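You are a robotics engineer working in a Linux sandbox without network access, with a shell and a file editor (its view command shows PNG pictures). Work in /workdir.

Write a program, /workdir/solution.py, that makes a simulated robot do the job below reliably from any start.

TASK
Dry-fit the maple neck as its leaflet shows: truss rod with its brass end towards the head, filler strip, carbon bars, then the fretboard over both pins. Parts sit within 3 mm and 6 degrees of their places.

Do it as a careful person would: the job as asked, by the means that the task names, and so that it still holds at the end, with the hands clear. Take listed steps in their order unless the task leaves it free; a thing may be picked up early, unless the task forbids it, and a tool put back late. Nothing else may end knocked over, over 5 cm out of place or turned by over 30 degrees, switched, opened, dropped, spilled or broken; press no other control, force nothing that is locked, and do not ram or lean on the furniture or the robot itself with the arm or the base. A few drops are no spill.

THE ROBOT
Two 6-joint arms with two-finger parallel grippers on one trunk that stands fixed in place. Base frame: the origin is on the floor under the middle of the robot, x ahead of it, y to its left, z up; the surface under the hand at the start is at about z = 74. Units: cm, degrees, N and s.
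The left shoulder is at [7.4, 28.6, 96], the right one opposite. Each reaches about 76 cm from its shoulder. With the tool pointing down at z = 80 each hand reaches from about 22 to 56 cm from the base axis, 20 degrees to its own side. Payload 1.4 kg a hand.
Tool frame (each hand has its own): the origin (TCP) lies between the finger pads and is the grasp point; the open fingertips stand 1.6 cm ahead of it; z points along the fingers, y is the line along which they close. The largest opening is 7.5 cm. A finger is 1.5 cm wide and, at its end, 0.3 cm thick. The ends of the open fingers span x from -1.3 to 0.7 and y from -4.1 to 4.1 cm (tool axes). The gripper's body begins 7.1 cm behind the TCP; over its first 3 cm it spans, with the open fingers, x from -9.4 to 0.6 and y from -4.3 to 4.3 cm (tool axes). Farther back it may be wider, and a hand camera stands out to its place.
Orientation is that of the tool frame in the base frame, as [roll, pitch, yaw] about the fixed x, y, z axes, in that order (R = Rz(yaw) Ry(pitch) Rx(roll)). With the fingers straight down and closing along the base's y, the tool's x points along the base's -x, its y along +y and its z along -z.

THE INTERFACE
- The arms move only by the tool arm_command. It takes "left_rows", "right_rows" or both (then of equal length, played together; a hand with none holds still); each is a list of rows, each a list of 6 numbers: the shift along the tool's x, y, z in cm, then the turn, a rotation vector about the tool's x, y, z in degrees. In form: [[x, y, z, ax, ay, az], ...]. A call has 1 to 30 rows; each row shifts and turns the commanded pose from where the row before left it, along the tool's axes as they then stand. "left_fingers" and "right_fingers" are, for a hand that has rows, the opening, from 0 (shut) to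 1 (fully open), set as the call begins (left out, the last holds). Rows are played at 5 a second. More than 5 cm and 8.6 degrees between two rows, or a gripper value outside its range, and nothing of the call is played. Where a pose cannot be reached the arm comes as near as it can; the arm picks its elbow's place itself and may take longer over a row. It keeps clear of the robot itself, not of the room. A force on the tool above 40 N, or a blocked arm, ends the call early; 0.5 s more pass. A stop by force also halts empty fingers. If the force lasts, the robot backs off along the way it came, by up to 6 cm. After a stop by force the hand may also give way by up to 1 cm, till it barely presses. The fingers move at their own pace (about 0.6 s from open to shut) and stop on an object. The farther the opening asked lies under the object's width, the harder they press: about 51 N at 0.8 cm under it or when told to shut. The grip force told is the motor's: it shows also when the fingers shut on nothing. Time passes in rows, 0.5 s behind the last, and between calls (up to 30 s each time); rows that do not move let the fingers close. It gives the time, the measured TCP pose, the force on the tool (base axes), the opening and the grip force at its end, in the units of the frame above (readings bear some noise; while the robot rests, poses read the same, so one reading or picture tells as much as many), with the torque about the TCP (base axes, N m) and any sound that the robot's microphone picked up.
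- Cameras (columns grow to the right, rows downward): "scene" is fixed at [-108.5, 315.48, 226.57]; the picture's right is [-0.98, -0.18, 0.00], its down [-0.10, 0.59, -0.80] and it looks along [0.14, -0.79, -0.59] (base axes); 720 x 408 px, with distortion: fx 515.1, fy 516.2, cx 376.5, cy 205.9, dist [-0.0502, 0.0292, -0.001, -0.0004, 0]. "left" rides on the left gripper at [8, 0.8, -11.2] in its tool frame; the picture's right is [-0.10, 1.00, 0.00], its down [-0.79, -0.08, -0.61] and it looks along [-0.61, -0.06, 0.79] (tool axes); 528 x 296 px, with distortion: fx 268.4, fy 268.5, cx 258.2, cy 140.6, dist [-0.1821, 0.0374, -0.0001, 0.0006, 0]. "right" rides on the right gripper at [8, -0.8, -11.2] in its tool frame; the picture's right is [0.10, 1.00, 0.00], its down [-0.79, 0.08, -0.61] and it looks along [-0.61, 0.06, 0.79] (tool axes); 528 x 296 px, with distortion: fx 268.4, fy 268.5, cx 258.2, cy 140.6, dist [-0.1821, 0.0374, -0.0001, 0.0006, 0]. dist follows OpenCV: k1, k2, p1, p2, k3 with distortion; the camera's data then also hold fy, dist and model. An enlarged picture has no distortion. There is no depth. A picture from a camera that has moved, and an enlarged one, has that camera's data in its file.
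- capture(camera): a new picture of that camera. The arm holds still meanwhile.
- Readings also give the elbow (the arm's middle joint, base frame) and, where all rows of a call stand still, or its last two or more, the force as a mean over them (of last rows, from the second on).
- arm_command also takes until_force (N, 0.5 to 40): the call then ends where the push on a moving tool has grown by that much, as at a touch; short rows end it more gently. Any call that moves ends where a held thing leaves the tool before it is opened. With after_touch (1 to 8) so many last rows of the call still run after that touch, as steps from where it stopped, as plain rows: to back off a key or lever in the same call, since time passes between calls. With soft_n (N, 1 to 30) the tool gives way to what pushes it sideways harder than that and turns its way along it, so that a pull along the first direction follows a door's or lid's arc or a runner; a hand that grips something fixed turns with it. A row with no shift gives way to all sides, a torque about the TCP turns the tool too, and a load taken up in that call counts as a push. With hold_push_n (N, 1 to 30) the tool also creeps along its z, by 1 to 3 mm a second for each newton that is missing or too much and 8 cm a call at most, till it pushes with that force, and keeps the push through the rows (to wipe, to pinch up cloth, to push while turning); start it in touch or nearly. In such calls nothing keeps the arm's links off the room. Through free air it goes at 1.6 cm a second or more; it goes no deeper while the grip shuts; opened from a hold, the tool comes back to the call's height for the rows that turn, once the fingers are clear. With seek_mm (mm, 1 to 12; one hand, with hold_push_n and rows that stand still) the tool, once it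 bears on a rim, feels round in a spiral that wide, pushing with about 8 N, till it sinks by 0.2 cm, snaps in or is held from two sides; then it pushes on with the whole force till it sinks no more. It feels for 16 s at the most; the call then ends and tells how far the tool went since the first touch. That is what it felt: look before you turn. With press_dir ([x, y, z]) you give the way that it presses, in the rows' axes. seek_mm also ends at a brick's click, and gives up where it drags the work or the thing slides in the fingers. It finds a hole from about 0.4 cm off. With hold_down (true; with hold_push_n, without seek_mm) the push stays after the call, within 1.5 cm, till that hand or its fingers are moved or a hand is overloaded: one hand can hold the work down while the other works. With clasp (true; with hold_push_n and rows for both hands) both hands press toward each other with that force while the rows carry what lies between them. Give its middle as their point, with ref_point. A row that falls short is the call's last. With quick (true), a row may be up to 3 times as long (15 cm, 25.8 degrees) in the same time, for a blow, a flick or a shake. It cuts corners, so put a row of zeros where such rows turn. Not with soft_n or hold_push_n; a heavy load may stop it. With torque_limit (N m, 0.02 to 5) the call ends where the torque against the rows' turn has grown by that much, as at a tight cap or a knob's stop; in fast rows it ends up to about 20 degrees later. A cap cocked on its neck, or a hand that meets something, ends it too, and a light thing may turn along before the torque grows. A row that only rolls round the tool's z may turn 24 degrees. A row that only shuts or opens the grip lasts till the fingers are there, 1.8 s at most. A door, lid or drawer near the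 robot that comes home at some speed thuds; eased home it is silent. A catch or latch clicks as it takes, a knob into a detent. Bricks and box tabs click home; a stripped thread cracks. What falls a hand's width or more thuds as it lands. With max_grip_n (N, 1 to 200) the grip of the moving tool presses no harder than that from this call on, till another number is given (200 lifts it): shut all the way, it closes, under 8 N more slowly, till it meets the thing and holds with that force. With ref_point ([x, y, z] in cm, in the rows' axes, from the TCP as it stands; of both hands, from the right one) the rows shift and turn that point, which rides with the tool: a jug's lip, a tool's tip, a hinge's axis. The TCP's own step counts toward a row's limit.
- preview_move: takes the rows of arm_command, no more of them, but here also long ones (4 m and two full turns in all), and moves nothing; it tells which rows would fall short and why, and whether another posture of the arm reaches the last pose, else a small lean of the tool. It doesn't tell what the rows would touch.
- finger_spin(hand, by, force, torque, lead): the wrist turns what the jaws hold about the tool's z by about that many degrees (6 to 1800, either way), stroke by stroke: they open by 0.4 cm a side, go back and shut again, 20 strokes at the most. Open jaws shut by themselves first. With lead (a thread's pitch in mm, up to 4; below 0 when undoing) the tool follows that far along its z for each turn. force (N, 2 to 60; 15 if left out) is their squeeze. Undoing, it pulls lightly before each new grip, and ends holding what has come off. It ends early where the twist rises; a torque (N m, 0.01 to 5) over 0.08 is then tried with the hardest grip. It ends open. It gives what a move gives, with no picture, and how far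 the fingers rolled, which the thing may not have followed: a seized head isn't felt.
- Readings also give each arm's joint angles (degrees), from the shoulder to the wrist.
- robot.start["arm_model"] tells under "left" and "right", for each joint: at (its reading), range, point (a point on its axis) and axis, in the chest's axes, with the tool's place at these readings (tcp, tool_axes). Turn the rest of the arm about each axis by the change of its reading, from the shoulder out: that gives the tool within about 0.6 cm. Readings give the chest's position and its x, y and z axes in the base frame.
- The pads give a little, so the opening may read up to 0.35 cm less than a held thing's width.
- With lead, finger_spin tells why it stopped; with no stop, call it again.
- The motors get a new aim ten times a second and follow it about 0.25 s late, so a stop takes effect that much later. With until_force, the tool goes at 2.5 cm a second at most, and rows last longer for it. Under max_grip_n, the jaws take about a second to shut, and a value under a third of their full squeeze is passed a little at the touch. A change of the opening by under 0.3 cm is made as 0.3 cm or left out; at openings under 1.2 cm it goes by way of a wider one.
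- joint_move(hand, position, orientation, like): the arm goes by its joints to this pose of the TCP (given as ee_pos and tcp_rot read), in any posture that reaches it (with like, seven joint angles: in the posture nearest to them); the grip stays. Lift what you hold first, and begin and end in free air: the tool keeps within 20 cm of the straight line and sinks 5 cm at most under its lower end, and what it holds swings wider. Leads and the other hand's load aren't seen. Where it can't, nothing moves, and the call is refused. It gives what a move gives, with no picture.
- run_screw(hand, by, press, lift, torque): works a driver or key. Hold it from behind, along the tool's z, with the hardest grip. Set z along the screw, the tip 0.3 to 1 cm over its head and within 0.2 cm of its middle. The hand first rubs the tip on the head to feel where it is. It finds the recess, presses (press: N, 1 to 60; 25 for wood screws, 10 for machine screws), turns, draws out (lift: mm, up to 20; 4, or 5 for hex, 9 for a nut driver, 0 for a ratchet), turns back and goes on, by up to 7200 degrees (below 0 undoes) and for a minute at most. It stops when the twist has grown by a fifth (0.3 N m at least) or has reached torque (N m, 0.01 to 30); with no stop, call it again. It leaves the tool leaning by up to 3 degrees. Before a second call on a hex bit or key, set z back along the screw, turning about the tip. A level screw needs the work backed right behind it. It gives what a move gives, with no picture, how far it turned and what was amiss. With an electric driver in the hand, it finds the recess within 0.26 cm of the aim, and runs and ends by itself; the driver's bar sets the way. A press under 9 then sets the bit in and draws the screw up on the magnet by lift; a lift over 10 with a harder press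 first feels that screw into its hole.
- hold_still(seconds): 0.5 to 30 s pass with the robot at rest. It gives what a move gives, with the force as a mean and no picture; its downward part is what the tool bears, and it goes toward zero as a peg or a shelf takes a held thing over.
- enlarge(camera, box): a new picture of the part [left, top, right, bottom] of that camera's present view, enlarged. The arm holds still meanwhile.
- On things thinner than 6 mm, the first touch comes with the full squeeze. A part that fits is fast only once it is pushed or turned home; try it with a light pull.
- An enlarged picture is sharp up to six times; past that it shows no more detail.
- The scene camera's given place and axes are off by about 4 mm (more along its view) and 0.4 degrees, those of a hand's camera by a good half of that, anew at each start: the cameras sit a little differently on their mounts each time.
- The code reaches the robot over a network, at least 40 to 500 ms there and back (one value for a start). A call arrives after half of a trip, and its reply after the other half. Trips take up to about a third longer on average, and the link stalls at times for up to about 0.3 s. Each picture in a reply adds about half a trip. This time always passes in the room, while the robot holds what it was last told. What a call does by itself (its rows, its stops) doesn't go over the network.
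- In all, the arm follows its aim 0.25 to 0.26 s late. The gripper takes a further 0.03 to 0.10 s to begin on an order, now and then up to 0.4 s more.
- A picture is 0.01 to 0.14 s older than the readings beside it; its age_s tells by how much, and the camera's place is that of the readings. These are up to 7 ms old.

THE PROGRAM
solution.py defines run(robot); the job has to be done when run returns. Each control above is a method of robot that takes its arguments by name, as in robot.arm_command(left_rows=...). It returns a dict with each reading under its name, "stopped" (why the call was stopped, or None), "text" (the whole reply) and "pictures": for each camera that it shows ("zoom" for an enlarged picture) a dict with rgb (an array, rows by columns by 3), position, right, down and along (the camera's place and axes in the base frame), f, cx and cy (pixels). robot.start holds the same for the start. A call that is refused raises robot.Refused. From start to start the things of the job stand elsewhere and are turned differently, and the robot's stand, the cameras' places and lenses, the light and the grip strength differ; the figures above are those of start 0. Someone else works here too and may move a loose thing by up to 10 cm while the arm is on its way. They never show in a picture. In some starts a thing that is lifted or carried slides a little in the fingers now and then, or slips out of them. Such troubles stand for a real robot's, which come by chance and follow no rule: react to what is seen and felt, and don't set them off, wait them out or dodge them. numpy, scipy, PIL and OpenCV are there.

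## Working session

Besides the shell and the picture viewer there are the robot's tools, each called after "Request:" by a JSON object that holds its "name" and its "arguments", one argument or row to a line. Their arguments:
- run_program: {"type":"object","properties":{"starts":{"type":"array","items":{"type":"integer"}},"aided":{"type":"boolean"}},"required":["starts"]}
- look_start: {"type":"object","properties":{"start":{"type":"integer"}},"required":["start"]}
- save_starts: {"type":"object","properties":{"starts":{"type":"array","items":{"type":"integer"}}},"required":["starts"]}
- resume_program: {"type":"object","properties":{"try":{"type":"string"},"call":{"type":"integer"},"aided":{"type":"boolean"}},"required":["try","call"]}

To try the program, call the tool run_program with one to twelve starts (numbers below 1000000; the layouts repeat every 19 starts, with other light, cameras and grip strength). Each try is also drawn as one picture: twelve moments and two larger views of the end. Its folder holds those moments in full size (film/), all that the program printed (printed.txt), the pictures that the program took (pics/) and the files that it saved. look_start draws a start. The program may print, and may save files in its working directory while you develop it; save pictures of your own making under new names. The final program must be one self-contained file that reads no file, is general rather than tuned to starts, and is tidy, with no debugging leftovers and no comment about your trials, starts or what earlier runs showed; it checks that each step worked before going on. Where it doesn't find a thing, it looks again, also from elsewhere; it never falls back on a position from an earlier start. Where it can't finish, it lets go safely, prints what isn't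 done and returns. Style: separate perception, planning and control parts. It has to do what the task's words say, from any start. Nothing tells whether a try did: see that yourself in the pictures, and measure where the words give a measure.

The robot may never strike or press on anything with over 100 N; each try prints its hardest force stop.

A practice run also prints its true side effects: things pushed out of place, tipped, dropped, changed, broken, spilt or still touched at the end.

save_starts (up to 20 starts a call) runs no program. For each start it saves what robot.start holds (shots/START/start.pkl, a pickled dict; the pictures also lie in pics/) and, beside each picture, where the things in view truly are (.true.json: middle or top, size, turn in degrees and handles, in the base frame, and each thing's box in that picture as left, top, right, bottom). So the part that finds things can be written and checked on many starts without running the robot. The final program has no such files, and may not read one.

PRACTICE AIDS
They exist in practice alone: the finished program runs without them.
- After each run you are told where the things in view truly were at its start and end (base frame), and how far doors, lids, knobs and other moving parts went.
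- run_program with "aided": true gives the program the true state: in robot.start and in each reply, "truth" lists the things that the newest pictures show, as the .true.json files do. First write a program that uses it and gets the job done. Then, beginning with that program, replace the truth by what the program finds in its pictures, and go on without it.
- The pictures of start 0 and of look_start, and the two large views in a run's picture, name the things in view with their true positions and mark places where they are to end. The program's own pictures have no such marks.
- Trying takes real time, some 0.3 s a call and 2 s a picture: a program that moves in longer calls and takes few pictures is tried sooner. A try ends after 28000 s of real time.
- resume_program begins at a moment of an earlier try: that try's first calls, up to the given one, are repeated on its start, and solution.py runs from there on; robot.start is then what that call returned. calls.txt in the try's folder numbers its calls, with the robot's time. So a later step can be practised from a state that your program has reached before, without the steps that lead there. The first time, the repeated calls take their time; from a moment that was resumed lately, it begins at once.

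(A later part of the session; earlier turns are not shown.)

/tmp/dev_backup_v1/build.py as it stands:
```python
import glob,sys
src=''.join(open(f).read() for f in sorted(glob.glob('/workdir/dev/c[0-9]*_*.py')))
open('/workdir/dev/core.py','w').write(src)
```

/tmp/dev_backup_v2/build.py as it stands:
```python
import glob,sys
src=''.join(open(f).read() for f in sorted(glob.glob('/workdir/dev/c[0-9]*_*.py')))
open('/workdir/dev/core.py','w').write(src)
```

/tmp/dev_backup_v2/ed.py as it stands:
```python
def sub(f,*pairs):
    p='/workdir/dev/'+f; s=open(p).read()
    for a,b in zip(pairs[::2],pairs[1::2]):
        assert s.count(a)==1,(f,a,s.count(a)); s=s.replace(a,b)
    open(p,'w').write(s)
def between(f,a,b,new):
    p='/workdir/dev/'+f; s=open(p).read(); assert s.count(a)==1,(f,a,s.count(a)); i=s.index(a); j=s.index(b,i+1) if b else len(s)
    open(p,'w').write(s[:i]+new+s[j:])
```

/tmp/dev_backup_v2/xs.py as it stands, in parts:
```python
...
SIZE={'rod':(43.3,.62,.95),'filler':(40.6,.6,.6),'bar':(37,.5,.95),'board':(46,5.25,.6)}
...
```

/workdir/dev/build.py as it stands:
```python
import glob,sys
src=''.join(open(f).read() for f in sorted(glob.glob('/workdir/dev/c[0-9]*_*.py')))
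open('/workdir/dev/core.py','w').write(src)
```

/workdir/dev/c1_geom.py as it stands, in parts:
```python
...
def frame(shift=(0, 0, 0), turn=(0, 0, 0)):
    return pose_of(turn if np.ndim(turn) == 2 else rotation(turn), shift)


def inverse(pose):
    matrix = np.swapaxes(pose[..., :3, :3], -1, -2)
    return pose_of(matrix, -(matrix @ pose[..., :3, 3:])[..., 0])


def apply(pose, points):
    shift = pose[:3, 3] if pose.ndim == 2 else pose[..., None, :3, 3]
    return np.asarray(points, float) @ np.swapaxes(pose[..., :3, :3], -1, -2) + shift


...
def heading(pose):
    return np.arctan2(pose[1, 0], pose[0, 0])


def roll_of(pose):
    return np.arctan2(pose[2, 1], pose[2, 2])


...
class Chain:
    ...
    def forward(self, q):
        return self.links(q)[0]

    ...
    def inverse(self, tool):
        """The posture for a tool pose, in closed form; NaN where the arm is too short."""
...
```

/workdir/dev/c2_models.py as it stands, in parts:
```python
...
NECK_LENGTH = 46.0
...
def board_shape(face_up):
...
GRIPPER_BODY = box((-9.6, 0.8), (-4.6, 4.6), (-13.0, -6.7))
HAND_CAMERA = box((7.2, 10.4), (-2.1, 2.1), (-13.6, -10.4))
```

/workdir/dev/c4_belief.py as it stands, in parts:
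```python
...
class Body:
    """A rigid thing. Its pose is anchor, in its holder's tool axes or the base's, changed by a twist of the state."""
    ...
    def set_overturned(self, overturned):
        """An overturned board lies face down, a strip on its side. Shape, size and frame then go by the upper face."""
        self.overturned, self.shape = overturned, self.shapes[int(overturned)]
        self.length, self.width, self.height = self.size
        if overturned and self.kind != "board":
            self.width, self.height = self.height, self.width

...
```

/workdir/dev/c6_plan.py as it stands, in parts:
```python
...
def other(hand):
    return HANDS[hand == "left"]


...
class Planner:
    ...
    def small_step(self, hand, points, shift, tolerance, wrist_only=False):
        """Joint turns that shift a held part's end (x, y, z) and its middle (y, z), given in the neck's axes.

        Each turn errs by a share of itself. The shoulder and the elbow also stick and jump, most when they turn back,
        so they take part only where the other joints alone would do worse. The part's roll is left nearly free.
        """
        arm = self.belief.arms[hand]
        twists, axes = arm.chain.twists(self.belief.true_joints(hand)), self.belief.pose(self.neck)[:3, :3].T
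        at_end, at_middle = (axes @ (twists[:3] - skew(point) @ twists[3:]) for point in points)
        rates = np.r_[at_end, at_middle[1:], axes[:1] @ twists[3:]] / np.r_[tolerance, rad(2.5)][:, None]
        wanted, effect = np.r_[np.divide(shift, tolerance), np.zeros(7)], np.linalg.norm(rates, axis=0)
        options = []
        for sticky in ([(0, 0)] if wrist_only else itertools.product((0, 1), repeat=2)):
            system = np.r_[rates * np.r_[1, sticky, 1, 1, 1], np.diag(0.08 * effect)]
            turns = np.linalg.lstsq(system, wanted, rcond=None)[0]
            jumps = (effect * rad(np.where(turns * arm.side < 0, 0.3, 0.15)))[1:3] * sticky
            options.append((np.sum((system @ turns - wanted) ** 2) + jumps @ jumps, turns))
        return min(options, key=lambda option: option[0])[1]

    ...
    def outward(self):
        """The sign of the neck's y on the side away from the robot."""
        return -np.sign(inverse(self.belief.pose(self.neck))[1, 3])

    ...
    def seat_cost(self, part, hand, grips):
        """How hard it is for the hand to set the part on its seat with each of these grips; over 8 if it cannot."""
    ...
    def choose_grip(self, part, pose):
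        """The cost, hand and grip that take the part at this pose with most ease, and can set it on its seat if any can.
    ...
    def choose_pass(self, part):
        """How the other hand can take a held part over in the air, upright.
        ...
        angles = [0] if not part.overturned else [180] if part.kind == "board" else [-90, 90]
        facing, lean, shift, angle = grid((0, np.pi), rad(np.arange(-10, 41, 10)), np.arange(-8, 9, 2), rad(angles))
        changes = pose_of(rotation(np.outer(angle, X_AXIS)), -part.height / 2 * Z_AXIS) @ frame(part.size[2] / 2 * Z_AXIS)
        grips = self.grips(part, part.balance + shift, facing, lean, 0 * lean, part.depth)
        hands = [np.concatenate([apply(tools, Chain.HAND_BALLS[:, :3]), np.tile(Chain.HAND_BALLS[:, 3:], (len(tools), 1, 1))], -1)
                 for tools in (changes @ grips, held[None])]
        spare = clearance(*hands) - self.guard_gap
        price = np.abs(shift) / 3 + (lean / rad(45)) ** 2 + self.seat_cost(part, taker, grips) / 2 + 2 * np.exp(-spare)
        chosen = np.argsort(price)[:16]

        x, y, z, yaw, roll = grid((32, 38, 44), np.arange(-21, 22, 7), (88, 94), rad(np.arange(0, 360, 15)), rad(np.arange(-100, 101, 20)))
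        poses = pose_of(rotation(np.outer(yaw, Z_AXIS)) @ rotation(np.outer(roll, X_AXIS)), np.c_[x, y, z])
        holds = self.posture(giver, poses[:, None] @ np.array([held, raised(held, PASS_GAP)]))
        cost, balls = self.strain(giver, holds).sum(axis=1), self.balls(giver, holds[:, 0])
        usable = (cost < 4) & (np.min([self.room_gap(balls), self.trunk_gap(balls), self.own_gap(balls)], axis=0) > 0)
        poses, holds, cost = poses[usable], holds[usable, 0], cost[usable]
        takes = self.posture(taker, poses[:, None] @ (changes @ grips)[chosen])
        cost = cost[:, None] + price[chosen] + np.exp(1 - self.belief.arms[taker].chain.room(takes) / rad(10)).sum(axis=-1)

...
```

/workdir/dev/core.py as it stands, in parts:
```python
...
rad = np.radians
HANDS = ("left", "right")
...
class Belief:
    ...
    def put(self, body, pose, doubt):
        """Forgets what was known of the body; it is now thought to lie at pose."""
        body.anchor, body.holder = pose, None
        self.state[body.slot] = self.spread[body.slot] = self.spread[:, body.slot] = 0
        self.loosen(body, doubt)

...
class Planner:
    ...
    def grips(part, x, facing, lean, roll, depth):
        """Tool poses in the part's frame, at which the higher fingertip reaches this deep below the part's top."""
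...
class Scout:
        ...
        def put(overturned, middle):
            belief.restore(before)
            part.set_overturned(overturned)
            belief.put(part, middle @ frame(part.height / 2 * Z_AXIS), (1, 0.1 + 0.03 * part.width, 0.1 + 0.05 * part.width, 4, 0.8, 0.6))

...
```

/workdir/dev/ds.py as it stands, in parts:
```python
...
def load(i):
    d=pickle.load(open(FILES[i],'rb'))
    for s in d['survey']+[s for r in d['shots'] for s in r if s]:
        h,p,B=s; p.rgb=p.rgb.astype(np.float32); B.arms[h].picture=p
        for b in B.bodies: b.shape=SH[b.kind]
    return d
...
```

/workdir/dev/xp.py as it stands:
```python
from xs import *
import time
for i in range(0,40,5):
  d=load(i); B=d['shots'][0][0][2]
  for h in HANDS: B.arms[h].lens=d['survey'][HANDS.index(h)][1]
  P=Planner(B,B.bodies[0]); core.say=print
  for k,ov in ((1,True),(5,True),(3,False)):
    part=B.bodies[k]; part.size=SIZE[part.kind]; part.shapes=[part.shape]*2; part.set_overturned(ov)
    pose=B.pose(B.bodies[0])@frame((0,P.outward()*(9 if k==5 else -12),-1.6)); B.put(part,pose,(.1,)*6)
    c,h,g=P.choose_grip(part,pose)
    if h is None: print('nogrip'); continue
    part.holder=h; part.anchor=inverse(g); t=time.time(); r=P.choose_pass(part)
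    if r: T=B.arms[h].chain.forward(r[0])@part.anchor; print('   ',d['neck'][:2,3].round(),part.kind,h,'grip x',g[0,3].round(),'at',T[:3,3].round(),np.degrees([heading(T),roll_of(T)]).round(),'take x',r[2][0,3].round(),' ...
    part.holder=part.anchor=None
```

```bash
cd /workdir; cat dev/xs.py | head -30; cat dev/c4_belief.py
```

```text
from ds import *
SIZE={'rod':(43.3,.62,.95),'filler':(40.6,.6,.6),'bar':(37,.5,.95),'board':(46,5.25,.6)}
NECKS=np.array([(44,0,-90),(38.2,-31.1,-135),(49,-10,-90),(49,-5,-90),(38.2,17,-45),(45.2,17,-45),(54,-10,-90),(54,0,-90),(44,-15,-90),(49,0,-90),(44,-10,-90),(44,-5,-90)])
def truth_pose(d):
    N=d['neck']; n=NECKS[np.argmin(np.hypot(*(NECKS[:,:2]-N[:2,3]).T))]; T=frame((*n[:2],77.4),rad(n[2])*Z_AXIS)
    return N@inverse(T)@frame(d['truth']['centre'],rad(d['truth']['yaw'])*Z_AXIS)

TINTS = {"rod": (-0.3, 0.66, 0.42), "filler": (0.68, -0.12, 0.12), "bar": (0.19, 0.16, 0.1), "board": (0.48, 0.04, 0.1)}
def tone(kind, red, green, blue):
    r,b,w=TINTS[kind]
    return np.exp(-0.5*(np.hypot(red-green-r,blue-green-b)/w)**4)
def table_colour(p):
    lg=np.log(p.rgb[::4,::4]+10).reshape(-1,3); g=(lg[:,1]>lg[:,0]-.02)&(lg@[.5,-1,.5]<-.1); return np.median(lg[g],axis=0)
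import os
W=eval(os.environ.get('W','{}'))
class CrossSection:
    """Votes of pictures on how a long part lies at one place along it: for each roll, z and y of its middle."""

    CELL, ROLLS = 0.04, rad(np.arange(-90, 90, 5))

    def __init__(self, part, pose, width):
        self.kind, self.pose = part.kind, pose
        self.places = np.arange(-3 - part.width / 2, 3 + part.width / 2, self.CELL) + 1j * np.arange(-0.5, 6.5, self.CELL)[:, None]
        self.corners = np.outer(np.exp(1j * self.ROLLS), np.array([1, 1, -1, -1]) * width + np.array([1j, -1j, -1j, 1j]) * part.height) / 2
        self.votes = np.zeros((len(self.ROLLS), *self.places.shape), np.float32)

    def points(self, places, x=0.0):
        return apply(self.pose, np.stack(np.broadcast_arrays(x, places.real, places.imag), axis=-1))

    def at(self, layer, shift):


# ======================================================================================
# Perception 2: one estimate (a Kalman filter) of the arms' errors and the things' poses
# ======================================================================================

# What a picture shows of a thing: nothing; long edges, but no end where one should be; long edges only; an end too.
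ABSENT, ENDLESS, SIDES, WHOLE = range(4)


class Body:
    """A rigid thing. Its pose is anchor, in its holder's tool axes or the base's, changed by a twist of the state."""

    def __init__(self, name, kind, shapes, size=(0, 0, 0), seat=(0, 0, 0), depth=0.0, balance=0.0):
        self.name, self.kind, self.size = name, kind, size
        self.shapes = shapes               # upright, and overturned if that makes a difference
        self.set_overturned(False)
        self.seat = np.array(seat, float)  # where its origin belongs, in the neck's axes
        self.depth = depth                 # how far the fingertips reach down its sides
        self.balance = balance             # the x of its centre of mass
        self.anchor, self.holder, self.slot = None, None, None
        self.fitted = False
        self.disturbed = False             # something has gone wrong with it, so it may lie anyhow
        self.last_place = None             # where it was when it got lost

    def set_overturned(self, overturned):
        """An overturned board lies face down, a strip on its side. Shape, size and frame then go by the upper face."""
        self.overturned, self.shape = overturned, self.shapes[int(overturned)]
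        self.length, self.width, self.height = self.size
        if overturned and self.kind != "board":
            self.width, self.height = self.height, self.width

    def axis(self, count=15):
        return np.linspace(-0.5, 0.5, count)[:, None] * self.length * X_AXIS

    def end_patch(self, end, span):
        """Points round one end of the body, and so far along it."""
        return np.array([(end * (self.length / 2 - x), y, 0) for x in np.linspace(-2.5, span, 8) for y in (-3.2, 3.2)])


class ArmState:
    """What the robot reports of one arm, and where its errors lie in the state."""

    SIZE = 30

    def __init__(self, start, hand, first):
        self.hand, self.chain = hand, Chain(start, hand)
        self.offsets, self.sag, self.play, self.slack, self.mount = (
            slice(k, k + 6) for k in range(first, first + self.SIZE, 6))
        self.side = np.zeros(6)  # the way that each joint last turned
        self.read(start)
        self.picture = self.lens = Picture(start["pictures"][hand])
        self.told_mount = inverse(self.told) @ self.picture.told_pose
        self.tips = Body("fingertips", "fingertips", [fingertip_shape()])
        self.tips.anchor, self.tips.holder = np.eye(4), hand

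    def read(self, reply):
        turn = Rotation.from_euler("xyz", reply[self.hand + "_tcp_rot"], degrees=True).as_matrix()
        self.told = frame(reply[self.hand + "_ee_pos"], turn)
        self.motors = rad(reply[self.hand + "_joint angles"])[Chain.MOVING]
        self.gap = reply[self.hand + "_finger_gap"]


class Belief:
    OFFSET = rad([2.0, 1.5, 1.5, 3.0, 3.0, 3.0])        # joint zero errors
    SAG = rad([0.0, 0.17, 0.1, 0.3, 0.5, 0.0])          # bending for each N m of weight
    SAG_DOUBT = rad([0.01, 0.15, 0.2, 0.5, 1.0, 0.3])
    SLACK = rad([0.2, 0, 0, 0, 0.03, 0.03])             # how far a link stays behind its motor
    SLACK_DOUBT = rad([0.08, 0.01, 0.01, 0.01, 0.08, 0.08])
    PLAY = rad([0.13, 0.08, 0.1, 0.15, 0.15, 0.18])     # the part that changes from move to move
    MOUNT = np.r_[0.2, 0.2, 0.3, rad([0.3] * 3)]

    def __init__(self, start, bodies):
        self.arms = {hand: ArmState(start, hand, ArmState.SIZE * k) for k, hand in enumerate(HANDS)}
        self.bodies = bodies
        for k, body in enumerate(bodies):
            body.slot = slice(2 * ArmState.SIZE + 6 * k, 2 * ArmState.SIZE + 6 * k + 6)
        self.state = np.zeros(bodies[-1].slot.stop)
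        self.spread = np.eye(len(self.state))
        for arm in self.arms.values():
            self.state[arm.sag], self.state[arm.slack] = self.SAG, self.SLACK
            for slot, doubt in ((arm.offsets, self.OFFSET), (arm.sag, self.SAG_DOUBT), (arm.play, self.PLAY),
                                (arm.slack, self.SLACK_DOUBT), (arm.mount, self.MOUNT)):
                self.spread[slot, slot] = np.diag(doubt ** 2)

    def saved(self):
        return self.state.copy(), self.spread.copy()

    def restore(self, saved):
        self.state, self.spread = (values.copy() for values in saved)

    # ---- the arms

    def read(self, reply):
        for arm in self.arms.values():
            before = arm.motors
            arm.read(reply)
            self.shake(arm.hand, np.exp(-np.abs(arm.motors - before).max() / rad(3)))

    def shake(self, hand, kept, scale=1):
        """Keeps only this share of what is known of the arm's play."""
        play = self.arms[hand].play
        self.state[play] *= kept
        self.spread[play] *= kept
        self.spread[:, play] *= kept
        self.spread[play, play] += np.diag((1 - kept ** 2) * (scale * self.PLAY) ** 2)

    def joints(self, hand):
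        """The arm's posture: the motors' readings without the slack."""
        arm = self.arms[hand]
        return arm.motors - self.state[arm.slack] * arm.side

    def true_joints(self, hand, joints=None):
        arm = self.arms[hand]
        joints = self.joints(hand) if joints is None else joints
        return joints + self.state[arm.offsets] + self.state[arm.play] + self.state[arm.sag] * arm.chain.weight_torques(joints)

    def tool(self, hand):
        arm = self.arms[hand]
        true, read = arm.chain.forward(np.array([self.true_joints(hand), arm.motors]))
        return true @ inverse(read) @ arm.told

    def mount(self, hand):
        arm = self.arms[hand]
        return arm.told_mount @ frame(*self.state[arm.mount].reshape(2, 3))

    def camera(self, hand):
        return self.tool(hand) @ self.mount(hand)

    def tool_rates(self, hand):
        """The twist of the tool, about the base's origin, for each entry of the state."""
        arm = self.arms[hand]
        rates, twists = np.zeros((6, len(self.state))), arm.chain.twists(self.true_joints(hand))
        rates[:, arm.offsets] = rates[:, arm.play] = twists
        rates[:, arm.sag] = twists * arm.chain.weight_torques(arm.motors)
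        rates[:, arm.slack] = -twists * arm.side
        return rates

    # ---- the things

    def local(self, body):
        return body.anchor @ frame(*self.state[body.slot].reshape(2, 3)) if body.slot else body.anchor

    def pose(self, body):
        return self.tool(body.holder) @ self.local(body) if body.holder else self.local(body)

    def body_rates(self, body):
        rates = self.tool_rates(body.holder) if body.holder else np.zeros((6, len(self.state)))
        if body.slot:
            rates[:, body.slot] += adjoint(self.pose(body))
        return rates

    def held(self, hand):
        return [body for body in self.bodies if body.holder == hand]

    def in_fingers(self, hand, body):
        return self.arms[hand].gap > 0.95 * body.width - 0.3

    def put(self, body, pose, doubt):
        """Forgets what was known of the body; it is now thought to lie at pose."""
        body.anchor, body.holder = pose, None
        self.state[body.slot] = self.spread[body.slot] = self.spread[:, body.slot] = 0
        self.loosen(body, doubt)

    def forget(self, body):
        if body.anchor is not None:
            body.last_place = self.pose(body)[:3, 3]
        body.anchor, body.holder, body.fitted, body.disturbed = None, None, False, True
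        body.set_overturned(False)

    def reframe(self, body, change):
        """The body has not moved, but its frame has by this change."""
        rates = np.eye(len(self.state))
        rates[body.slot, body.slot] = adjoint(inverse(change))
        self.spread = rates @ self.spread @ rates.T
        body.anchor, self.state[body.slot] = self.local(body) @ change, 0

    def loosen(self, body, doubt):
        """The body may have moved by about so many cm along and degrees round its own axes. A held strip cannot roll."""
        free = (1, 1, 1, body.holder is None or body.kind == "board", 1, 1)
        self.spread[body.slot, body.slot] += np.diag((np.r_[doubt[:3], rad(doubt[3:])] * free) ** 2 + 1e-10)

    def hand_over(self, body, holder):
        """From now on the body moves with this hand, or (None) stays where it is."""
        pose, rates = self.pose(body), self.body_rates(body)
        change = np.eye(len(self.state))
        change[body.slot] = adjoint(inverse(pose)) @ (rates - self.tool_rates(holder) if holder else rates)
        self.spread = change @ self.spread @ change.T
        body.anchor, body.holder = inverse(self.tool(holder)) @ pose if holder else pose, holder
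        self.state[body.slot] = 0

    def learn(self, rates, surprise, doubt):
        """Takes in a measurement that is linear in the state."""
        gain = self.spread @ rates.T @ np.linalg.inv(rates @ self.spread @ rates.T + np.diag(np.square(doubt)))
        self.state = self.state + gain @ surprise
        self.spread = self.spread - gain @ rates @ self.spread

    # ---- pictures

    def take(self, hand, data):
        arm = self.arms[hand]
        arm.picture = Picture(data)
        arm.told = arm.picture.told_pose @ inverse(arm.told_mount)
        return arm.picture

    def recall(self, hand, pictures):
        """Goes through pictures that the hand took since the last move, making each its last picture."""
        for picture in filter(None, pictures):
            self.arms[hand].picture = picture
            yield

    def hider(self, hand, bodies=()):
        """A test of which points, in the axes of this hand's camera, are covered by the robot or by these things."""
        camera = self.camera(hand)
        solids = [(self.pose(body), solid, 0.03) for body in bodies for solid in body.shape.solids]
        solids.append((np.eye(4), BEAM, 0.5))
        for arm in self.arms.values():
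            tool, margin = self.tool(arm.hand), 0.15 if arm.hand == hand else 0.4
            solids.append((tool, GRIPPER_BODY, margin))
            solids += [(tool @ frame(side * arm.gap / 2 * Y_AXIS), solid, margin)
                       for side in FINGERS for solid in FINGERS[side]]
        solids = [(inverse(pose) @ camera, solid, margin) for pose, solid, margin in solids]

        balls = np.concatenate([arm.chain.balls(self.true_joints(arm.hand))[:Chain.LINK_BALLS + 5 * (arm.hand != hand)]
                                for arm in self.arms.values()])
        centres = apply(inverse(camera), balls[:, :3])

        def hidden(points):
            nearest = np.clip(unit(points) @ centres.T, 0, np.linalg.norm(points, axis=1, keepdims=True))
            by_arms = ((centres ** 2).sum(axis=1) - 2 * nearest * (unit(points) @ centres.T) + nearest ** 2 < balls[:, 3] ** 2)
            by_solids = [solid.blocks(pose[:3, 3], apply(pose, points), margin) for pose, solid, margin in solids]
            return by_arms.any(axis=1) | np.any(by_solids, axis=0)
        return hidden

    def relative(self, hand, body):
        """The body's pose in the camera's axes, and its twist there for each entry of the state."""
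        pose, camera = self.pose(body), self.camera(hand)
        rates = self.body_rates(body) - self.tool_rates(hand)
        rates[:, self.arms[hand].mount] -= adjoint(camera)
        return inverse(camera) @ pose, adjoint(inverse(pose)) @ rates

    def match(self, hand, body, slide=0.0):
        """Seeks the body's edges in the hand's last picture, as far out as it is in doubt."""
        pose, rates = self.relative(hand, body)
        spread = rates @ self.spread @ rates.T + np.diag([slide ** 2, 0, 0, 0, 0, 0]) + 1e-9 * np.eye(6)
        others = [other for other in self.bodies if other is not body and other.anchor is not None and not other.fitted]
        hidden = self.hider(hand, others) if body.slot else lambda points: np.zeros(len(points), bool)
        return fit_shape(self.arms[hand].picture, body.shape, pose, spread, hidden)[1]

    def absorb(self, hand, body, samples):
        """Corrects the estimate by matched edges."""
        before = self.state
        for round_ in range(5):
            pose, rates = self.relative(hand, body)
            miss = samples.found - samples.offsets_at(pose)
            weights = samples.weights / (1 + (miss / (2 * samples.error)) ** 2) if round_ > 1 else samples.weights
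            moves = samples.rates_at(pose)
            information = samples.information(weights, moves)
            wanted = moves.T @ (weights * samples.share / samples.error ** 2 * miss)
            gain = self.spread @ rates.T @ np.linalg.inv(np.eye(6) + information @ rates @ self.spread @ rates.T)
            self.state = before + gain @ (wanted + information @ rates @ (self.state - before))
        self.spread = self.spread - gain @ information @ rates @ self.spread
        self.spread = (self.spread + self.spread.T) / 2
        # A large correction spoils the linear picture of what has been measured before; that counts as more play.
        jolt = max(np.abs(self.state - before)[arm.offsets].max() for arm in self.arms.values())
        for arm in self.arms.values():
            self.spread[arm.play, arm.play] += (0.15 * jolt) ** 2 * np.eye(6)

    def observe(self, hand, body, enough):
        """Fits the body in the hand's last picture, and tells what of it is there; None if it is out of view."""
        samples = self.match(hand, body)
        if samples is None:
            return None
        if samples.quality < enough:
            return ABSENT
        if body.kind != "neck" and samples.end_quality < 0.7:
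            slid = self.match(hand, body, 1.0)
            if slid is not None and slid.quality >= enough and slid.end_quality > max(0.55, samples.end_quality + 0.2):
                self.loosen(body, (1.0, 0, 0, 0, 0, 0))
                samples = slid
        if samples.end_quality < 0.5:
            samples.weights = samples.weights * samples.long
        self.absorb(hand, body, samples)
        return SIDES if np.isnan(samples.end_quality) else WHOLE if samples.end_quality >= 0.5 else ENDLESS
```

```bash
cd /workdir/dev; python3 build.py; time python3 xp.py 2>&1 | head -60
```

```text
pass options 316 803 [2.72 2.72 1.97 1.97 0.97 0.97 2.63 2.63 4.47 4.47 2.01 2.01 3.52 3.52 3.8  3.8 ] 2.8326892756406226
    [44.  2.] rod left grip x -8.0 at [37. -9. 89.] [-32. -43.] take x 6.0 seat [0.91] 2.7 s
pass options 0 661 [1.21 1.42 3.01 2.31 1.64 3.2  0.73 4.03 3.38 4.75 1.59 3.13 4.95 5.84 5.15 4.18] None
pass options 0 1454 [-3.35 -5.33 -5.35 -6.49 -6.62 -6.7  -6.72 -6.75 -6.75 -6.76 -6.77 -6.82 -6.84 -6.85 -6.94 -6.94] None
pass options 424 1499 [1.54 2.3  2.48 0.78 1.92 3.5  0.87 2.31 4.12 3.57 3.8  2.28 0.81 5.82 5.16 0.85] 1.4798807312099413
    [ 38. -32.] rod left grip x -9.0 at [ 44. -20.  95.] [-150.   80.] take x 3.0 seat [0.23] 3.0 s
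pass options 0 1045 [1.48 1.41 1.31 1.21 1.59 1.22 2.89 1.78 3.03 3.   2.9  2.49 1.1  3.13 2.77 1.96] None
pass options 0 1409 [-4.4  -5.54 -5.7  -6.36 -6.78 -6.81 -6.89 -6.95 -7.19 -7.2  -7.27 -7.28 -7.35 -7.39 -7.41 -7.43] None
pass options 444 1273 [2.72 2.72 1.04 1.04 1.97 1.97 4.47 4.47 0.97 0.97 2.63 2.63 3.8  3.8  3.52 3.52] 2.9134474887060486
    [54.  1.] rod left grip x -8.0 at [38. -0. 95.] [-15. -42.] take x 6.0 seat [0.84] 2.9 s
pass options 35 1197 [1.23 3.22 2.68 2.99 4.67 4.84 5.21 1.01 6.67 6.73 7.21 0.69 6.   6.5  4.13 4.51] 3.3983760696890153
    [54.  1.] board left grip x -6.0 at [43. -7. 95.] [ -32. -100.] take x 3.0 seat [1.97] 1.8 s
pass options 388 2214 [ 2.57  0.57  0.59 -1.43 -1.4  -1.39 -2.34 -3.4  -3.43 -3.32 -3.39 -3.78 -4.75 -4.88 -5.1  -5.32] 4.0795752810690855
    [54.  1.] bar left grip x -1.0 at [44. 14. 89.] [-91.  21.] take x 9.0 seat [0.56] 3.6 s
pass options 362 1071 [1.99 1.99 1.46 1.46 0.41 0.41 3.68 3.68 3.11 3.11 1.29 1.29 0.91 0.91 1.92 1.92] 2.307117008298855
    [ 50. -11.] rod left grip x -8.0 at [38. -6. 88.] [-31. -40.] take x 4.0 seat [0.12] 3.0 s
pass options 8 1131 [2.06 4.01 3.78 5.75 5.97 0.15 7.69 7.94 1.84 6.98 5.15 1.53 1.35 1.64 1.22 3.3 ] 9.762171886934699
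    [ 50. -11.] board right grip x 4.0 at [43. 21. 94.] [-132. -100.] take x -5.0 seat [13.21] 1.7 s
pass options 0 1794 [-3.35 -5.33 -5.35 -6.49 -6.62 -6.7  -6.72 -6.75 -6.75 -6.76 -6.77 -6.82 -6.84 -6.85 -6.94 -6.94] None
pass options 511 1405 [1.33 1.33 2.94 2.94 2.39 2.39 0.82 0.82 1.26 1.26 2.22 2.22 4.64 4.64 3.8  3.8 ] 1.9415738211865072
    [ 55. -10.] rod left grip x -8.0 at [37.  1. 87.] [-31. -39.] take x 4.0 seat [0.47] 3.7 s
pass options 166 1512 [7.02 5.03 3.04 2.33 2.5  2.18 2.14 1.42 1.78 2.81 0.51 0.82 4.32 4.49 4.17 0.34] 8.733346810378436
    [ 55. -10.] board right grip x 4.0 at [44.  7. 93.] [-150.  -99.] take x -5.0 seat [13.17] 2.6 s
pass options 54 1157 [ 0.52 -1.12 -1.25 -2.6  -2.76 -2.76 -3.83 -4.01 -4.76 -5.11 -5.26 -5.61 -5.93 -6.34 -6.4  -6.47] 10.633706254970347
    [ 55. -10.] bar right grip x 1.0 at [ 43. -14.  88.] [-74.  39.] take x -9.0 seat [9.33] 3.3 s
pass options 315 1075 [1.04 1.04 2.72 2.72 2.15 2.15 0.51 0.51 1.97 1.97 4.47 4.47 3.8  3.8  1.38 1.38] 2.683944885416302
    [49. -5.] rod left grip x -8.0 at [38. -7. 89.] [-31. -41.] take x 6.0 seat [0.19] 2.8 s
pass options 2 1065 [1.96 2.17 3.9  3.48 1.75 4.12 5.25 0.26 5.86 0.05 6.09 7.08 7.52 4.52 7.8  6.19] 5.667944487693738
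    [49. -5.] board right grip x 4.0 at [38. 21. 95.] [-134.  -99.] take x -9.0 seat [0.97] 1.3 s
pass options 0 1745 [-2.38 -4.36 -4.38 -6.21 -6.34 -6.36 -6.37 -6.51 -6.61 -6.62 -6.68 -6.7  -6.7  -6.7  -6.8  -6.8 ] None
pass options 366 1082 [1.97 1.97 0.97 0.97 2.63 2.63 2.01 2.01 3.52 3.52 0.35 0.35 0.63 0.63 4.38 4.38] 3.472637247090928
    [46. 16.] rod right grip x 8.0 at [43.  8. 89.] [-42.  62.] take x -7.0 seat [0.65] 2.7 s
pass options 0 785 [1.48 1.41 1.31 1.21 1.59 1.22 2.89 1.78 3.03 3.   2.9  2.49 1.1  3.13 2.77 1.96] None
pass options 0 1401 [-5.2  -6.35 -6.43 -6.89 -6.9  -6.92 -6.96 -7.02 -7.03 -7.03 -7.05 -7.13 -7.14 -7.15 -7.16 -7.17] None
pass options 119 737 [1.97 1.97 0.97 0.97 2.01 2.01 2.63 2.63 0.35 0.35 0.63 0.63 3.52 3.52 4.38 4.38] 3.939645424991867
    [37. 17.] rod right grip x 8.0 at [38. 21. 96.] [-29.  84.] take x -7.0 seat [1.23] 2.3 s
pass options 0 499 [1.48 1.41 1.31 1.21 1.59 1.22 2.89 1.78 3.03 3.   2.9  2.49 1.1  3.13 2.77 1.96] None
pass options 0 1069 [-5.5  -6.04 -6.35 -6.39 -6.54 -6.6  -6.98 -7.04 -7.08 -7.14 -7.16 -7.2  -7.22 -7.23 -7.26 -7.35] None
real	1m10.862s
user	1m4.850s
sys	0m2.933s
```

```bash
cd /workdir/dev; python3 ds.py 2>&1 | column -c 200 | head -30; cat seq.py | head -30
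```

```text
import sys,re,glob
for d in sorted(glob.glob(f'/workdir/runs/{sys.argv[1]}_start*')):
    L=[l.split() for l in open(d+'/calls.txt') if l[0].isdigit()]
    s=''.join({'arm_command':'a','capture':'c','enlarge':'e','joint_move':'J'}.get(l[3],'?') for l in L)
    print(d.split('/')[-1],len(s),[m.end() for m in re.finditer('aaaaca?cea?ce',s)]); 
    if len(sys.argv)>2: print(s)bash: column: command not found
```

```bash
cd /workdir/dev; python3 ds.py 2>&1 | paste - - 
```

```text
0 rod x 5 out -4.9 z 2.40 yaw -3 tilt 90 n3	1 filler x 10 out -20.4 z 1.50 yaw -9 tilt 0 n3
2 bar x 2 out -13.3 z 1.90 yaw 16 tilt 99 n3	3 bar x 13 out -11.5 z 1.70 yaw -9 tilt 0 n3
4 board x 2 out 6.2 z 1.40 yaw -1 tilt 26 n3	5 rod x -3 out -7.1 z 0.40 yaw -3 tilt 90 n3
6 filler x -2 out -0.6 z 3.70 yaw 1 tilt 0 n3	7 bar x -2 out -0.1 z 2.30 yaw 1 tilt 0 n3
8 bar x -6 out -11.5 z 1.70 yaw 0 tilt 0 n3	9 board x 2 out 11.6 z 1.50 yaw -1 tilt 0 n3
10 rod x 4 out 0.2 z 3.90 yaw 3 tilt 0 n3	11 filler x 3 out -2.2 z 3.70 yaw -2 tilt 0 n3
12 bar x 8 out -6.1 z 0.50 yaw 0 tilt 180 n3	13 bar x 5 out -5.5 z 0.50 yaw -1 tilt 180 n3
14 board x 5 out 7.4 z 1.30 yaw -1 tilt 22 n3	15 rod x 2 out -14.1 z 1.70 yaw -0 tilt 0 n3
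16 filler x -1 out -8.4 z 0.30 yaw -0 tilt 180 n3	17 bar x 3 out -10.7 z 1.70 yaw -0 tilt 0 n3
18 bar x 1 out -8.0 z 0.50 yaw 1 tilt 180 n3	19 board x 2 out 8.4 z 1.90 yaw -5 tilt 2 n3
20 rod x 3 out -7.3 z 0.40 yaw 2 tilt 90 n3	21 filler x 3 out -6.3 z 0.70 yaw 0 tilt 3 n3
22 bar x 4 out -6.0 z 2.00 yaw 2 tilt 3 n3	23 bar x 2 out -4.2 z 2.60 yaw 2 tilt 0 n3
24 board x 3 out 5.1 z 1.60 yaw 1 tilt 31 n3	25 rod x 0 out -0.4 z 3.90 yaw 1 tilt 0 n3
26 filler x -2 out -5.4 z 1.40 yaw 5 tilt 3 n3	27 bar x -1 out 0.3 z 3.80 yaw 1 tilt 28 n3
28 bar x -1 out -1.9 z 3.90 yaw -0 tilt 0 n3	29 board x 3 out 7.6 z 1.30 yaw 0 tilt 22 n3
30 rod x 5 out -8.3 z 0.50 yaw 6 tilt 0 n3	31 filler x 6 out -13.5 z 1.50 yaw 10 tilt 0 n3
32 bar x 6 out -7.4 z 0.50 yaw 6 tilt 0 n3	33 bar x 3 out -6.1 z 0.50 yaw 4 tilt 0 n3
34 board x -1 out 7.3 z 1.90 yaw -3 tilt 2 n3	35 rod x 5 out -0.8 z 3.90 yaw -3 tilt 0 n3
36 filler x 8 out -5.4 z 0.30 yaw -0 tilt 0 n3	37 bar x 12 out -6.3 z 0.20 yaw -0 tilt 90 n3
38 bar x 11 out -7.6 z 0.80 yaw 3 tilt 5 n3	39 board x -0 out 12.6 z 1.50 yaw -3 tilt 0 n3
```

```bash
cd /workdir/dev; cat > xp2.py <<'EOF'
from xs import *
import time
for i in range(0,40,5):
  d=load(i); B=d['shots'][0][0][2]
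  for h in HANDS: B.arms[h].lens=d['survey'][HANDS.index(h)][1]
  P=Planner(B,B.bodies[0]); core.say=print
  for k,ov in ((5,True),):
    part=B.bodies[k]; part.size=SIZE[part.kind]; part.shapes=[part.shape]*2; part.set_overturned(ov)
    pose=B.pose(B.bodies[0])@frame((0,P.outward()*(9 if k==5 else -12),-1.6)); B.put(part,pose,(.1,)*6)
    c,h,g=P.choose_grip(part,pose)
    if h is None: print('nogrip'); continue
    part.holder=h; part.anchor=inverse(g); t=time.time(); r=P.choose_pass(part)
    if r: T=B.arms[h].chain.forward(r[0])@part.anchor; print('   ',d['neck'][:2,3].round(),part.kind,h,'grip x',g[0,3].round(),'at',T[:3,3].round(),np.degrees([heading(T),roll_of(T)]).round(),'take x',r[2][0,3].round(),'seat',P.seat_cost(part,other(h),r[2][None]),round(time.time()-t,1),'s')
    part.holder=part.anchor=None
EOF
PYTHONPATH=. python3 - <<'EOF'
from ed import *
sub('c6_plan.py','''        chosen = np.argsort(price)[:16]
''','''        chosen = np.argsort(price)[:24]
''')
sub('c6_plan.py','''rad(np.arange(-100, 101, 20)))''','''rad(np.arange(-120, 121, 20)))''')
sub('c6_plan.py','''        options = []
        for place, k in zip(*np.unravel_index(np.argsort(cost, axis=None)[:600], cost.shape)):
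''','''        options = []
        for place, k in zip(*np.unravel_index(np.argsort(cost, axis=None)[:3000], cost.shape)):
            if len(options) >= 100:
                break
''')
EOF
python3 build.py; time python3 xp2.py | cut -c1-60,120-
```

```text
pass options 0 661 [ 1.21  1.42  3.01  2.31  1.64  3.2   0.757  6.77  6.46 -0.26  6.98  2.57 -0.46 -0.66] None
pass options 2 1045 [1.48 1.41 1.31 1.21 1.59 1.22 2.89 1.784 2.57 3.93 3.87 0.21] 12.601201414096055
    [ 38. -32.] board right grip x 3.0 at [44. -6. 95.] [166
pass options 66 1197 [ 1.23  3.22  2.68  2.99  4.67  4.84  50.74  2.3   2.51  2.36  1.58  1.94  0.52  0.56] 3.3983760696890153
    [54.  1.] board left grip x -6.0 at [43. -7. 95.] [ -32.
pass options 15 1131 [2.06 4.01 3.78 5.75 5.97 0.15 7.69 7.968 1.06 3.38 1.96 2.98] 9.762171886934699
    [ 50. -11.] board right grip x 4.0 at [43. 21. 94.] [-13
pass options 100 1512 [7.02 5.03 3.04 2.33 2.5  2.18 2.14 1..96 1.98 3.2  0.69 0.19] 8.733346810378436
    [ 55. -10.] board right grip x 4.0 at [44.  7. 93.] [-15
pass options 5 1065 [ 1.96  2.17  3.9   3.48  1.75  4.12  5..06  2.77 -0.15  4.49  1.64  1.47  1.33  1.14] 5.667944487693738
    [49. -5.] board right grip x 4.0 at [38. 21. 95.] [-134.
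pass options 0 785 [1.48 1.41 1.31 1.21 1.59 1.22 2.89 1.78  2.57 3.93 3.87 0.21] None
pass options 0 499 [1.48 1.41 1.31 1.21 1.59 1.22 2.89 1.78  2.57 3.93 3.87 0.21] None
real	0m35.205s
user	0m33.613s
sys	0m1.206s
```

```bash
cd /workdir/dev; cat c2_models.py; cat > t8.py <<'EOF'
from ds import *
b=Body("fretboard", "board", [board_shape(True), board_shape(False)], (NECK_LENGTH, 5.25, 0.6), (0, 0, 0.6), 0.52, -0.95)
lean=rad(np.array([30,35,40,45.])); g=Planner.grips(b,0*lean,0*lean,lean,0*lean,0.52)
print(apply(g,HAND_CAMERA.corners)[...,2].min(axis=1), apply(g,GRIPPER_BODY.corners)[...,2].min(axis=1))
lean=-rad(np.array([15,20,25.])); g=Planner.grips(b,0*lean,0*lean,lean,0*lean,0.52)
print(apply(g,HAND_CAMERA.corners)[...,2].min(axis=1), apply(g,GRIPPER_BODY.corners)[...,2].min(axis=1))
EOF
python3 t8.py; grep -h "fretboard .* grip" ../runs/0[3-5]*/log.txt | awk '{print $(NF-1)}' | sort -n | uniq -c | head -30
```

```text
# ======================================================================================
# Models of the things. The neck, the board and each strip have their own frame:
# x toward the head, z up, the origin on the top face.
# ======================================================================================

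TABLE_Z = 74.0
REST_HEIGHT = 1.2       # the rests hold the parts this far over the table
NECK_HEIGHT = 3.4       # the neck's top face over the table
NECK_LENGTH = 46.0
SIDE_CHANNEL_Y = 1.38
PINS = np.array([(-21.8, 1.9, 0.0), (21.5, -1.5, 0.0)])  # at the heel and at the head
PIN_HEIGHT = 0.62
SLEEVE_X, NUT_X = -1.1, 20.55  # the middles of the truss rod's blue sleeve and of its brass end
DOTS = [(14.57, 0), (8.63, 0), (3.34, 0), (-1.37, 0), (-7.5, 1.1), (-7.5, -1.1), (-12.64, 0), (-15.6, 0), (-18.24, 0)]
JIG_HALF_WIDTH = 5.0    # the jig's plate and clamps reach this far from the neck's middle
SUPPORT_X = 13.0        # the board's rest bears it this far from its middle
TIP_Z = 1.6             # the fingertips ahead of the TCP
TIP_X = (-0.5, 0.6)     # the span of their flat end
FULL_GAP = 7.5

# How the colour (red, green, blue) changes across an edge, toward its left.
ANY_STEP, BRIGHTER = np.array([(0, 0, 0), (0.4, 0.5, 0.1)])
REDDER, BLUER, YELLOWER = np.array([(0.7, -0.7, 0), (-0.7, 0, 0.7), (0.6, 0, -0.6)])


class Shape:
    """The edges of a rigid thing that show in pictures, and the solids that hide what lies behind."""

    def __init__(self, tolerance, solids=(), finest=np.inf):
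        self.tolerance = tolerance  # how far the real edges may lie from these
        self.finest = finest        # edges this close to each other have to show apart
        self.solids = list(solids)
        self.screens = []           # the solids that may hide some of the thing's own edges
        self.points, self.along, self.inward, self.step = np.zeros((4, 0, 3))
        self.faces = np.zeros((0, 2, 3))
        self.edge, self.long = np.zeros(0, int), np.zeros(0, bool)

    def add(self, points, along, faces, step, long):
        count = len(points)
        along = np.broadcast_to(along, (count, 3))
        self.points = np.r_[self.points, points]
        self.along = np.r_[self.along, along]
        self.inward = np.r_[self.inward, np.cross(faces[0], along)]
        self.faces = np.r_[self.faces, np.broadcast_to(faces, (count, 2, 3))]
        self.edge = np.r_[self.edge, np.full(count, self.edge.max(initial=-1) + 1)]
        self.step = np.r_[self.step, np.tile(step, (count, 1))]
        self.long = np.r_[self.long, np.full(count, long)]

    def line(self, a, b, faces=(Z_AXIS, Z_AXIS), step=ANY_STEP):
        """An edge between two faces, of which the first lies on its left."""
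        a, b = np.array(a, float), np.array(b, float)
        length = np.linalg.norm(b - a)
        gap = min(0.25 * length, 0.25)
        steps = np.linspace(gap, length - gap, max(3, int(length / 0.12)))
        self.add(a + np.outer(steps / length, b - a), (b - a) / length, faces, step, length > 8)

    def border(self, corners, z=0.0, step=ANY_STEP):
        """Edges from corner to corner of a level face, which lies on the left of the way."""
        for a, b in zip(corners, corners[1:]):
            self.line((*a, z), (*b, z), step=step)

    def ring(self, centre, radius, step):
        """A level circle; step is the change of colour toward its inside."""
        angles = np.linspace(0, 2 * np.pi, 12, endpoint=False)
        outward = np.c_[np.cos(angles), np.sin(angles), 0 * angles]
        self.add(centre + radius * outward, np.cross(Z_AXIS, outward), (Z_AXIS, Z_AXIS), step, False)

    def slab(self, corners, height):
        """All edges of a flat solid whose top face has these corners, counterclockwise."""
        top = np.array([(*corner, 0.0) for corner in corners])
        down = -height * Z_AXIS
        sides = np.cross(unit(np.roll(top, -1, axis=0) - top), Z_AXIS)
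        for a, b, side, side_before in zip(top, np.roll(top, -1, axis=0), sides, np.roll(sides, 1, axis=0)):
            self.line(a, b, (Z_AXIS, side))
            self.line(a + down, b + down, (side, -Z_AXIS))
            self.line(a, a + down, (side, side_before))
        self.solids.append(Hull(np.r_[top, top + down]))


def rectangle(x0, x1, half_width, y=0.0):
    return [(x0, y - half_width), (x1, y - half_width), (x1, y + half_width), (x0, y + half_width)]


def neck_shape():
    """The neck on its jig, which still shows when the board covers the neck."""
    outline = [(23, 2.35), (-23, 3.0), (-23, -3.0), (23, -2.35)]
    shape = Shape(0.008, [Hull([(x, y, z) for x, y in outline for z in (-0.06, -NECK_HEIGHT)])], 0.62)
    slot = [(23, -0.52), (20.4, -0.52), (20.4, -0.36), (-20.6, -0.36), (-20.6, 0.36), (20.4, 0.36), (20.4, 0.52),
            (23, 0.52)]
    for rim in (outline + slot, *(rectangle(-18.6, 18.6, 0.31, side * SIDE_CHANNEL_Y)[::-1] for side in (-1, 1))):
        shape.border(rim + rim[:1], step=BRIGHTER)
    shape.border(np.roll(rectangle(-25.49, 23, JIG_HALF_WIDTH), 2, axis=0).tolist(), -2.23)
    for side in (-1, 1):
        shape.ring((-24.31, 4.1 * side, -2.17), 0.37, BLUER)
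        for x in (-18, 18):  # a clamp and its screw
            shape.border([(x + side * dx, side * y) for dx, y in ((1.98, 3.1), (1.98, 4.69), (-1.98, 4.69), (-1.98, 3.1))], -1.34)
            shape.ring((x, 3.8 * side, -1.27), 0.37, BLUER)
            shape.solids.append(box((x - 2, x + 2), (2.4 * side, 4.7 * side), (-2.2, -1.4)))
    shape.solids.append(box((-25.4, 42), (-4.95, 4.95), (-NECK_HEIGHT, -2.3)))
    shape.screens = shape.solids
    return shape


def strip_shape(length, width, height):
    shape = Shape(0.025)
    shape.slab(rectangle(-length / 2, length / 2, width / 2), height)
    return shape


def rod_shape(length, width, height):
    shape, half = Shape(0.03, [box((19.45, length / 2), (-0.4, 0.4), (-0.42 - height / 2, 0.42 - height / 2))]), width / 2
    shape.slab(rectangle(-length / 2, 19.42, half), height)
    sleeve = np.abs(shape.points[:, 0] - SLEEVE_X) < 19.05  # its edges are rounded
    shape.points[sleeve] -= 0.03 * np.sign(shape.points[sleeve] + height / 2 * Z_AXIS) * (0, 1, 1)
    for x, step in ((-20.15, BLUER), (17.95, -BLUER), (19.47, YELLOWER)):  # steel, blue sleeve, steel, brass
        shape.line((x, half, 0), (x, -half, 0), step=step)
        shape.line((x, -half, 0), (x, -half, -height), (-Y_AXIS, -Y_AXIS), step)
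        shape.line((x, half, -height), (x, half, 0), (Y_AXIS, Y_AXIS), step)
    return shape


def board_shape(face_up):
    shape = Shape(0.015)
    shape.slab([(23, 2.3), (-23, 2.95), (-23, -2.95), (23, -2.3)], 0.6)
    if face_up:
        for dot in DOTS:
            shape.ring((*dot, 0), 0.305, BRIGHTER)
        for hole in PINS:
            shape.ring(hole, 0.38, BRIGHTER)
            shape.ring(hole, 0.205, -BRIGHTER)
    return shape


def fingertip_shape():
    """The outline of the fully open fingers' ends, as the hand's own camera sees it."""
    shape = Shape(0.008)
    for side in (-1, 1):
        for a, b in (((-0.45, 0, 1.6), (0.5, 0, 1.6)), ((-0.65, 0, 1.48), (-1.95, 0, -0.08)),
                     ((0.6, 0.29, 1.5), (0.6, 0.6, -0.2)), ((0.6, 0.02, 1.6), (0.6, 0.2, 1.6))):
            a, b = ((x, side * (y + 3.785), z) for x, y, z in (a, b))
            shape.line(a, b, (-Z_AXIS, X_AXIS))
    return shape


def finger_solids(side):
    """One finger in the tool's axes, as it stands with the gripper shut."""
    sections = [(TIP_Z, TIP_X[0], 0.28), (-0.5, -2.3, 0.75), (-3.7, -5.2, 2.1), (-5.0, -9.3, 2.5), (-6.8, -9.3, 2.5)]
    return [Hull([(x, side * y, z) for z, back, thick in pair for x in (back, 0.6) for y in (0, thick)])
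            for pair in zip(sections, sections[1:])]


FINGERS = {side: finger_solids(side) for side in (-1, 1)}
BEAM_FRONT = 15.7  # the trunk's beam carries the arms, and reaches this far over the table
BEAM = box((-15, BEAM_FRONT), (-41.5, 41.5), (79.5, 86.6))
TRUNK = [box((-15, 16.5), (-42, 42), (74, 88)), box((0, 12), (-35, 35), (74, 99)), box((-5, 5), (-5, 5), (74, 140))]
GRIPPER_BODY = box((-9.6, 0.8), (-4.6, 4.6), (-13.0, -6.7))
HAND_CAMERA = box((7.2, 10.4), (-2.1, 2.1), (-13.6, -10.4))
[4.97 3.69 2.37 1.04] [6.57 6.16 5.71 5.21]
[13.06 13.39 13.61] [5.14 4.17 3.16]
      1 -44.7
      1 -44.5
      7 -44.
     15 -40.
      1 -39.34
      2 -39.03
      4 -35.
      1 -30.
      9 -20.
      3 -15.
      5 -10.
      1 -0.1
     10 0.
      3 0.1
      1 10.
      6 15.
      1 19.99
      7 20.
      5 25.
      3 39.03
      1 39.5
      2 44.
      7 44.61
      1 44.67
      2 44.7
      3 44.88
      8 45.
```

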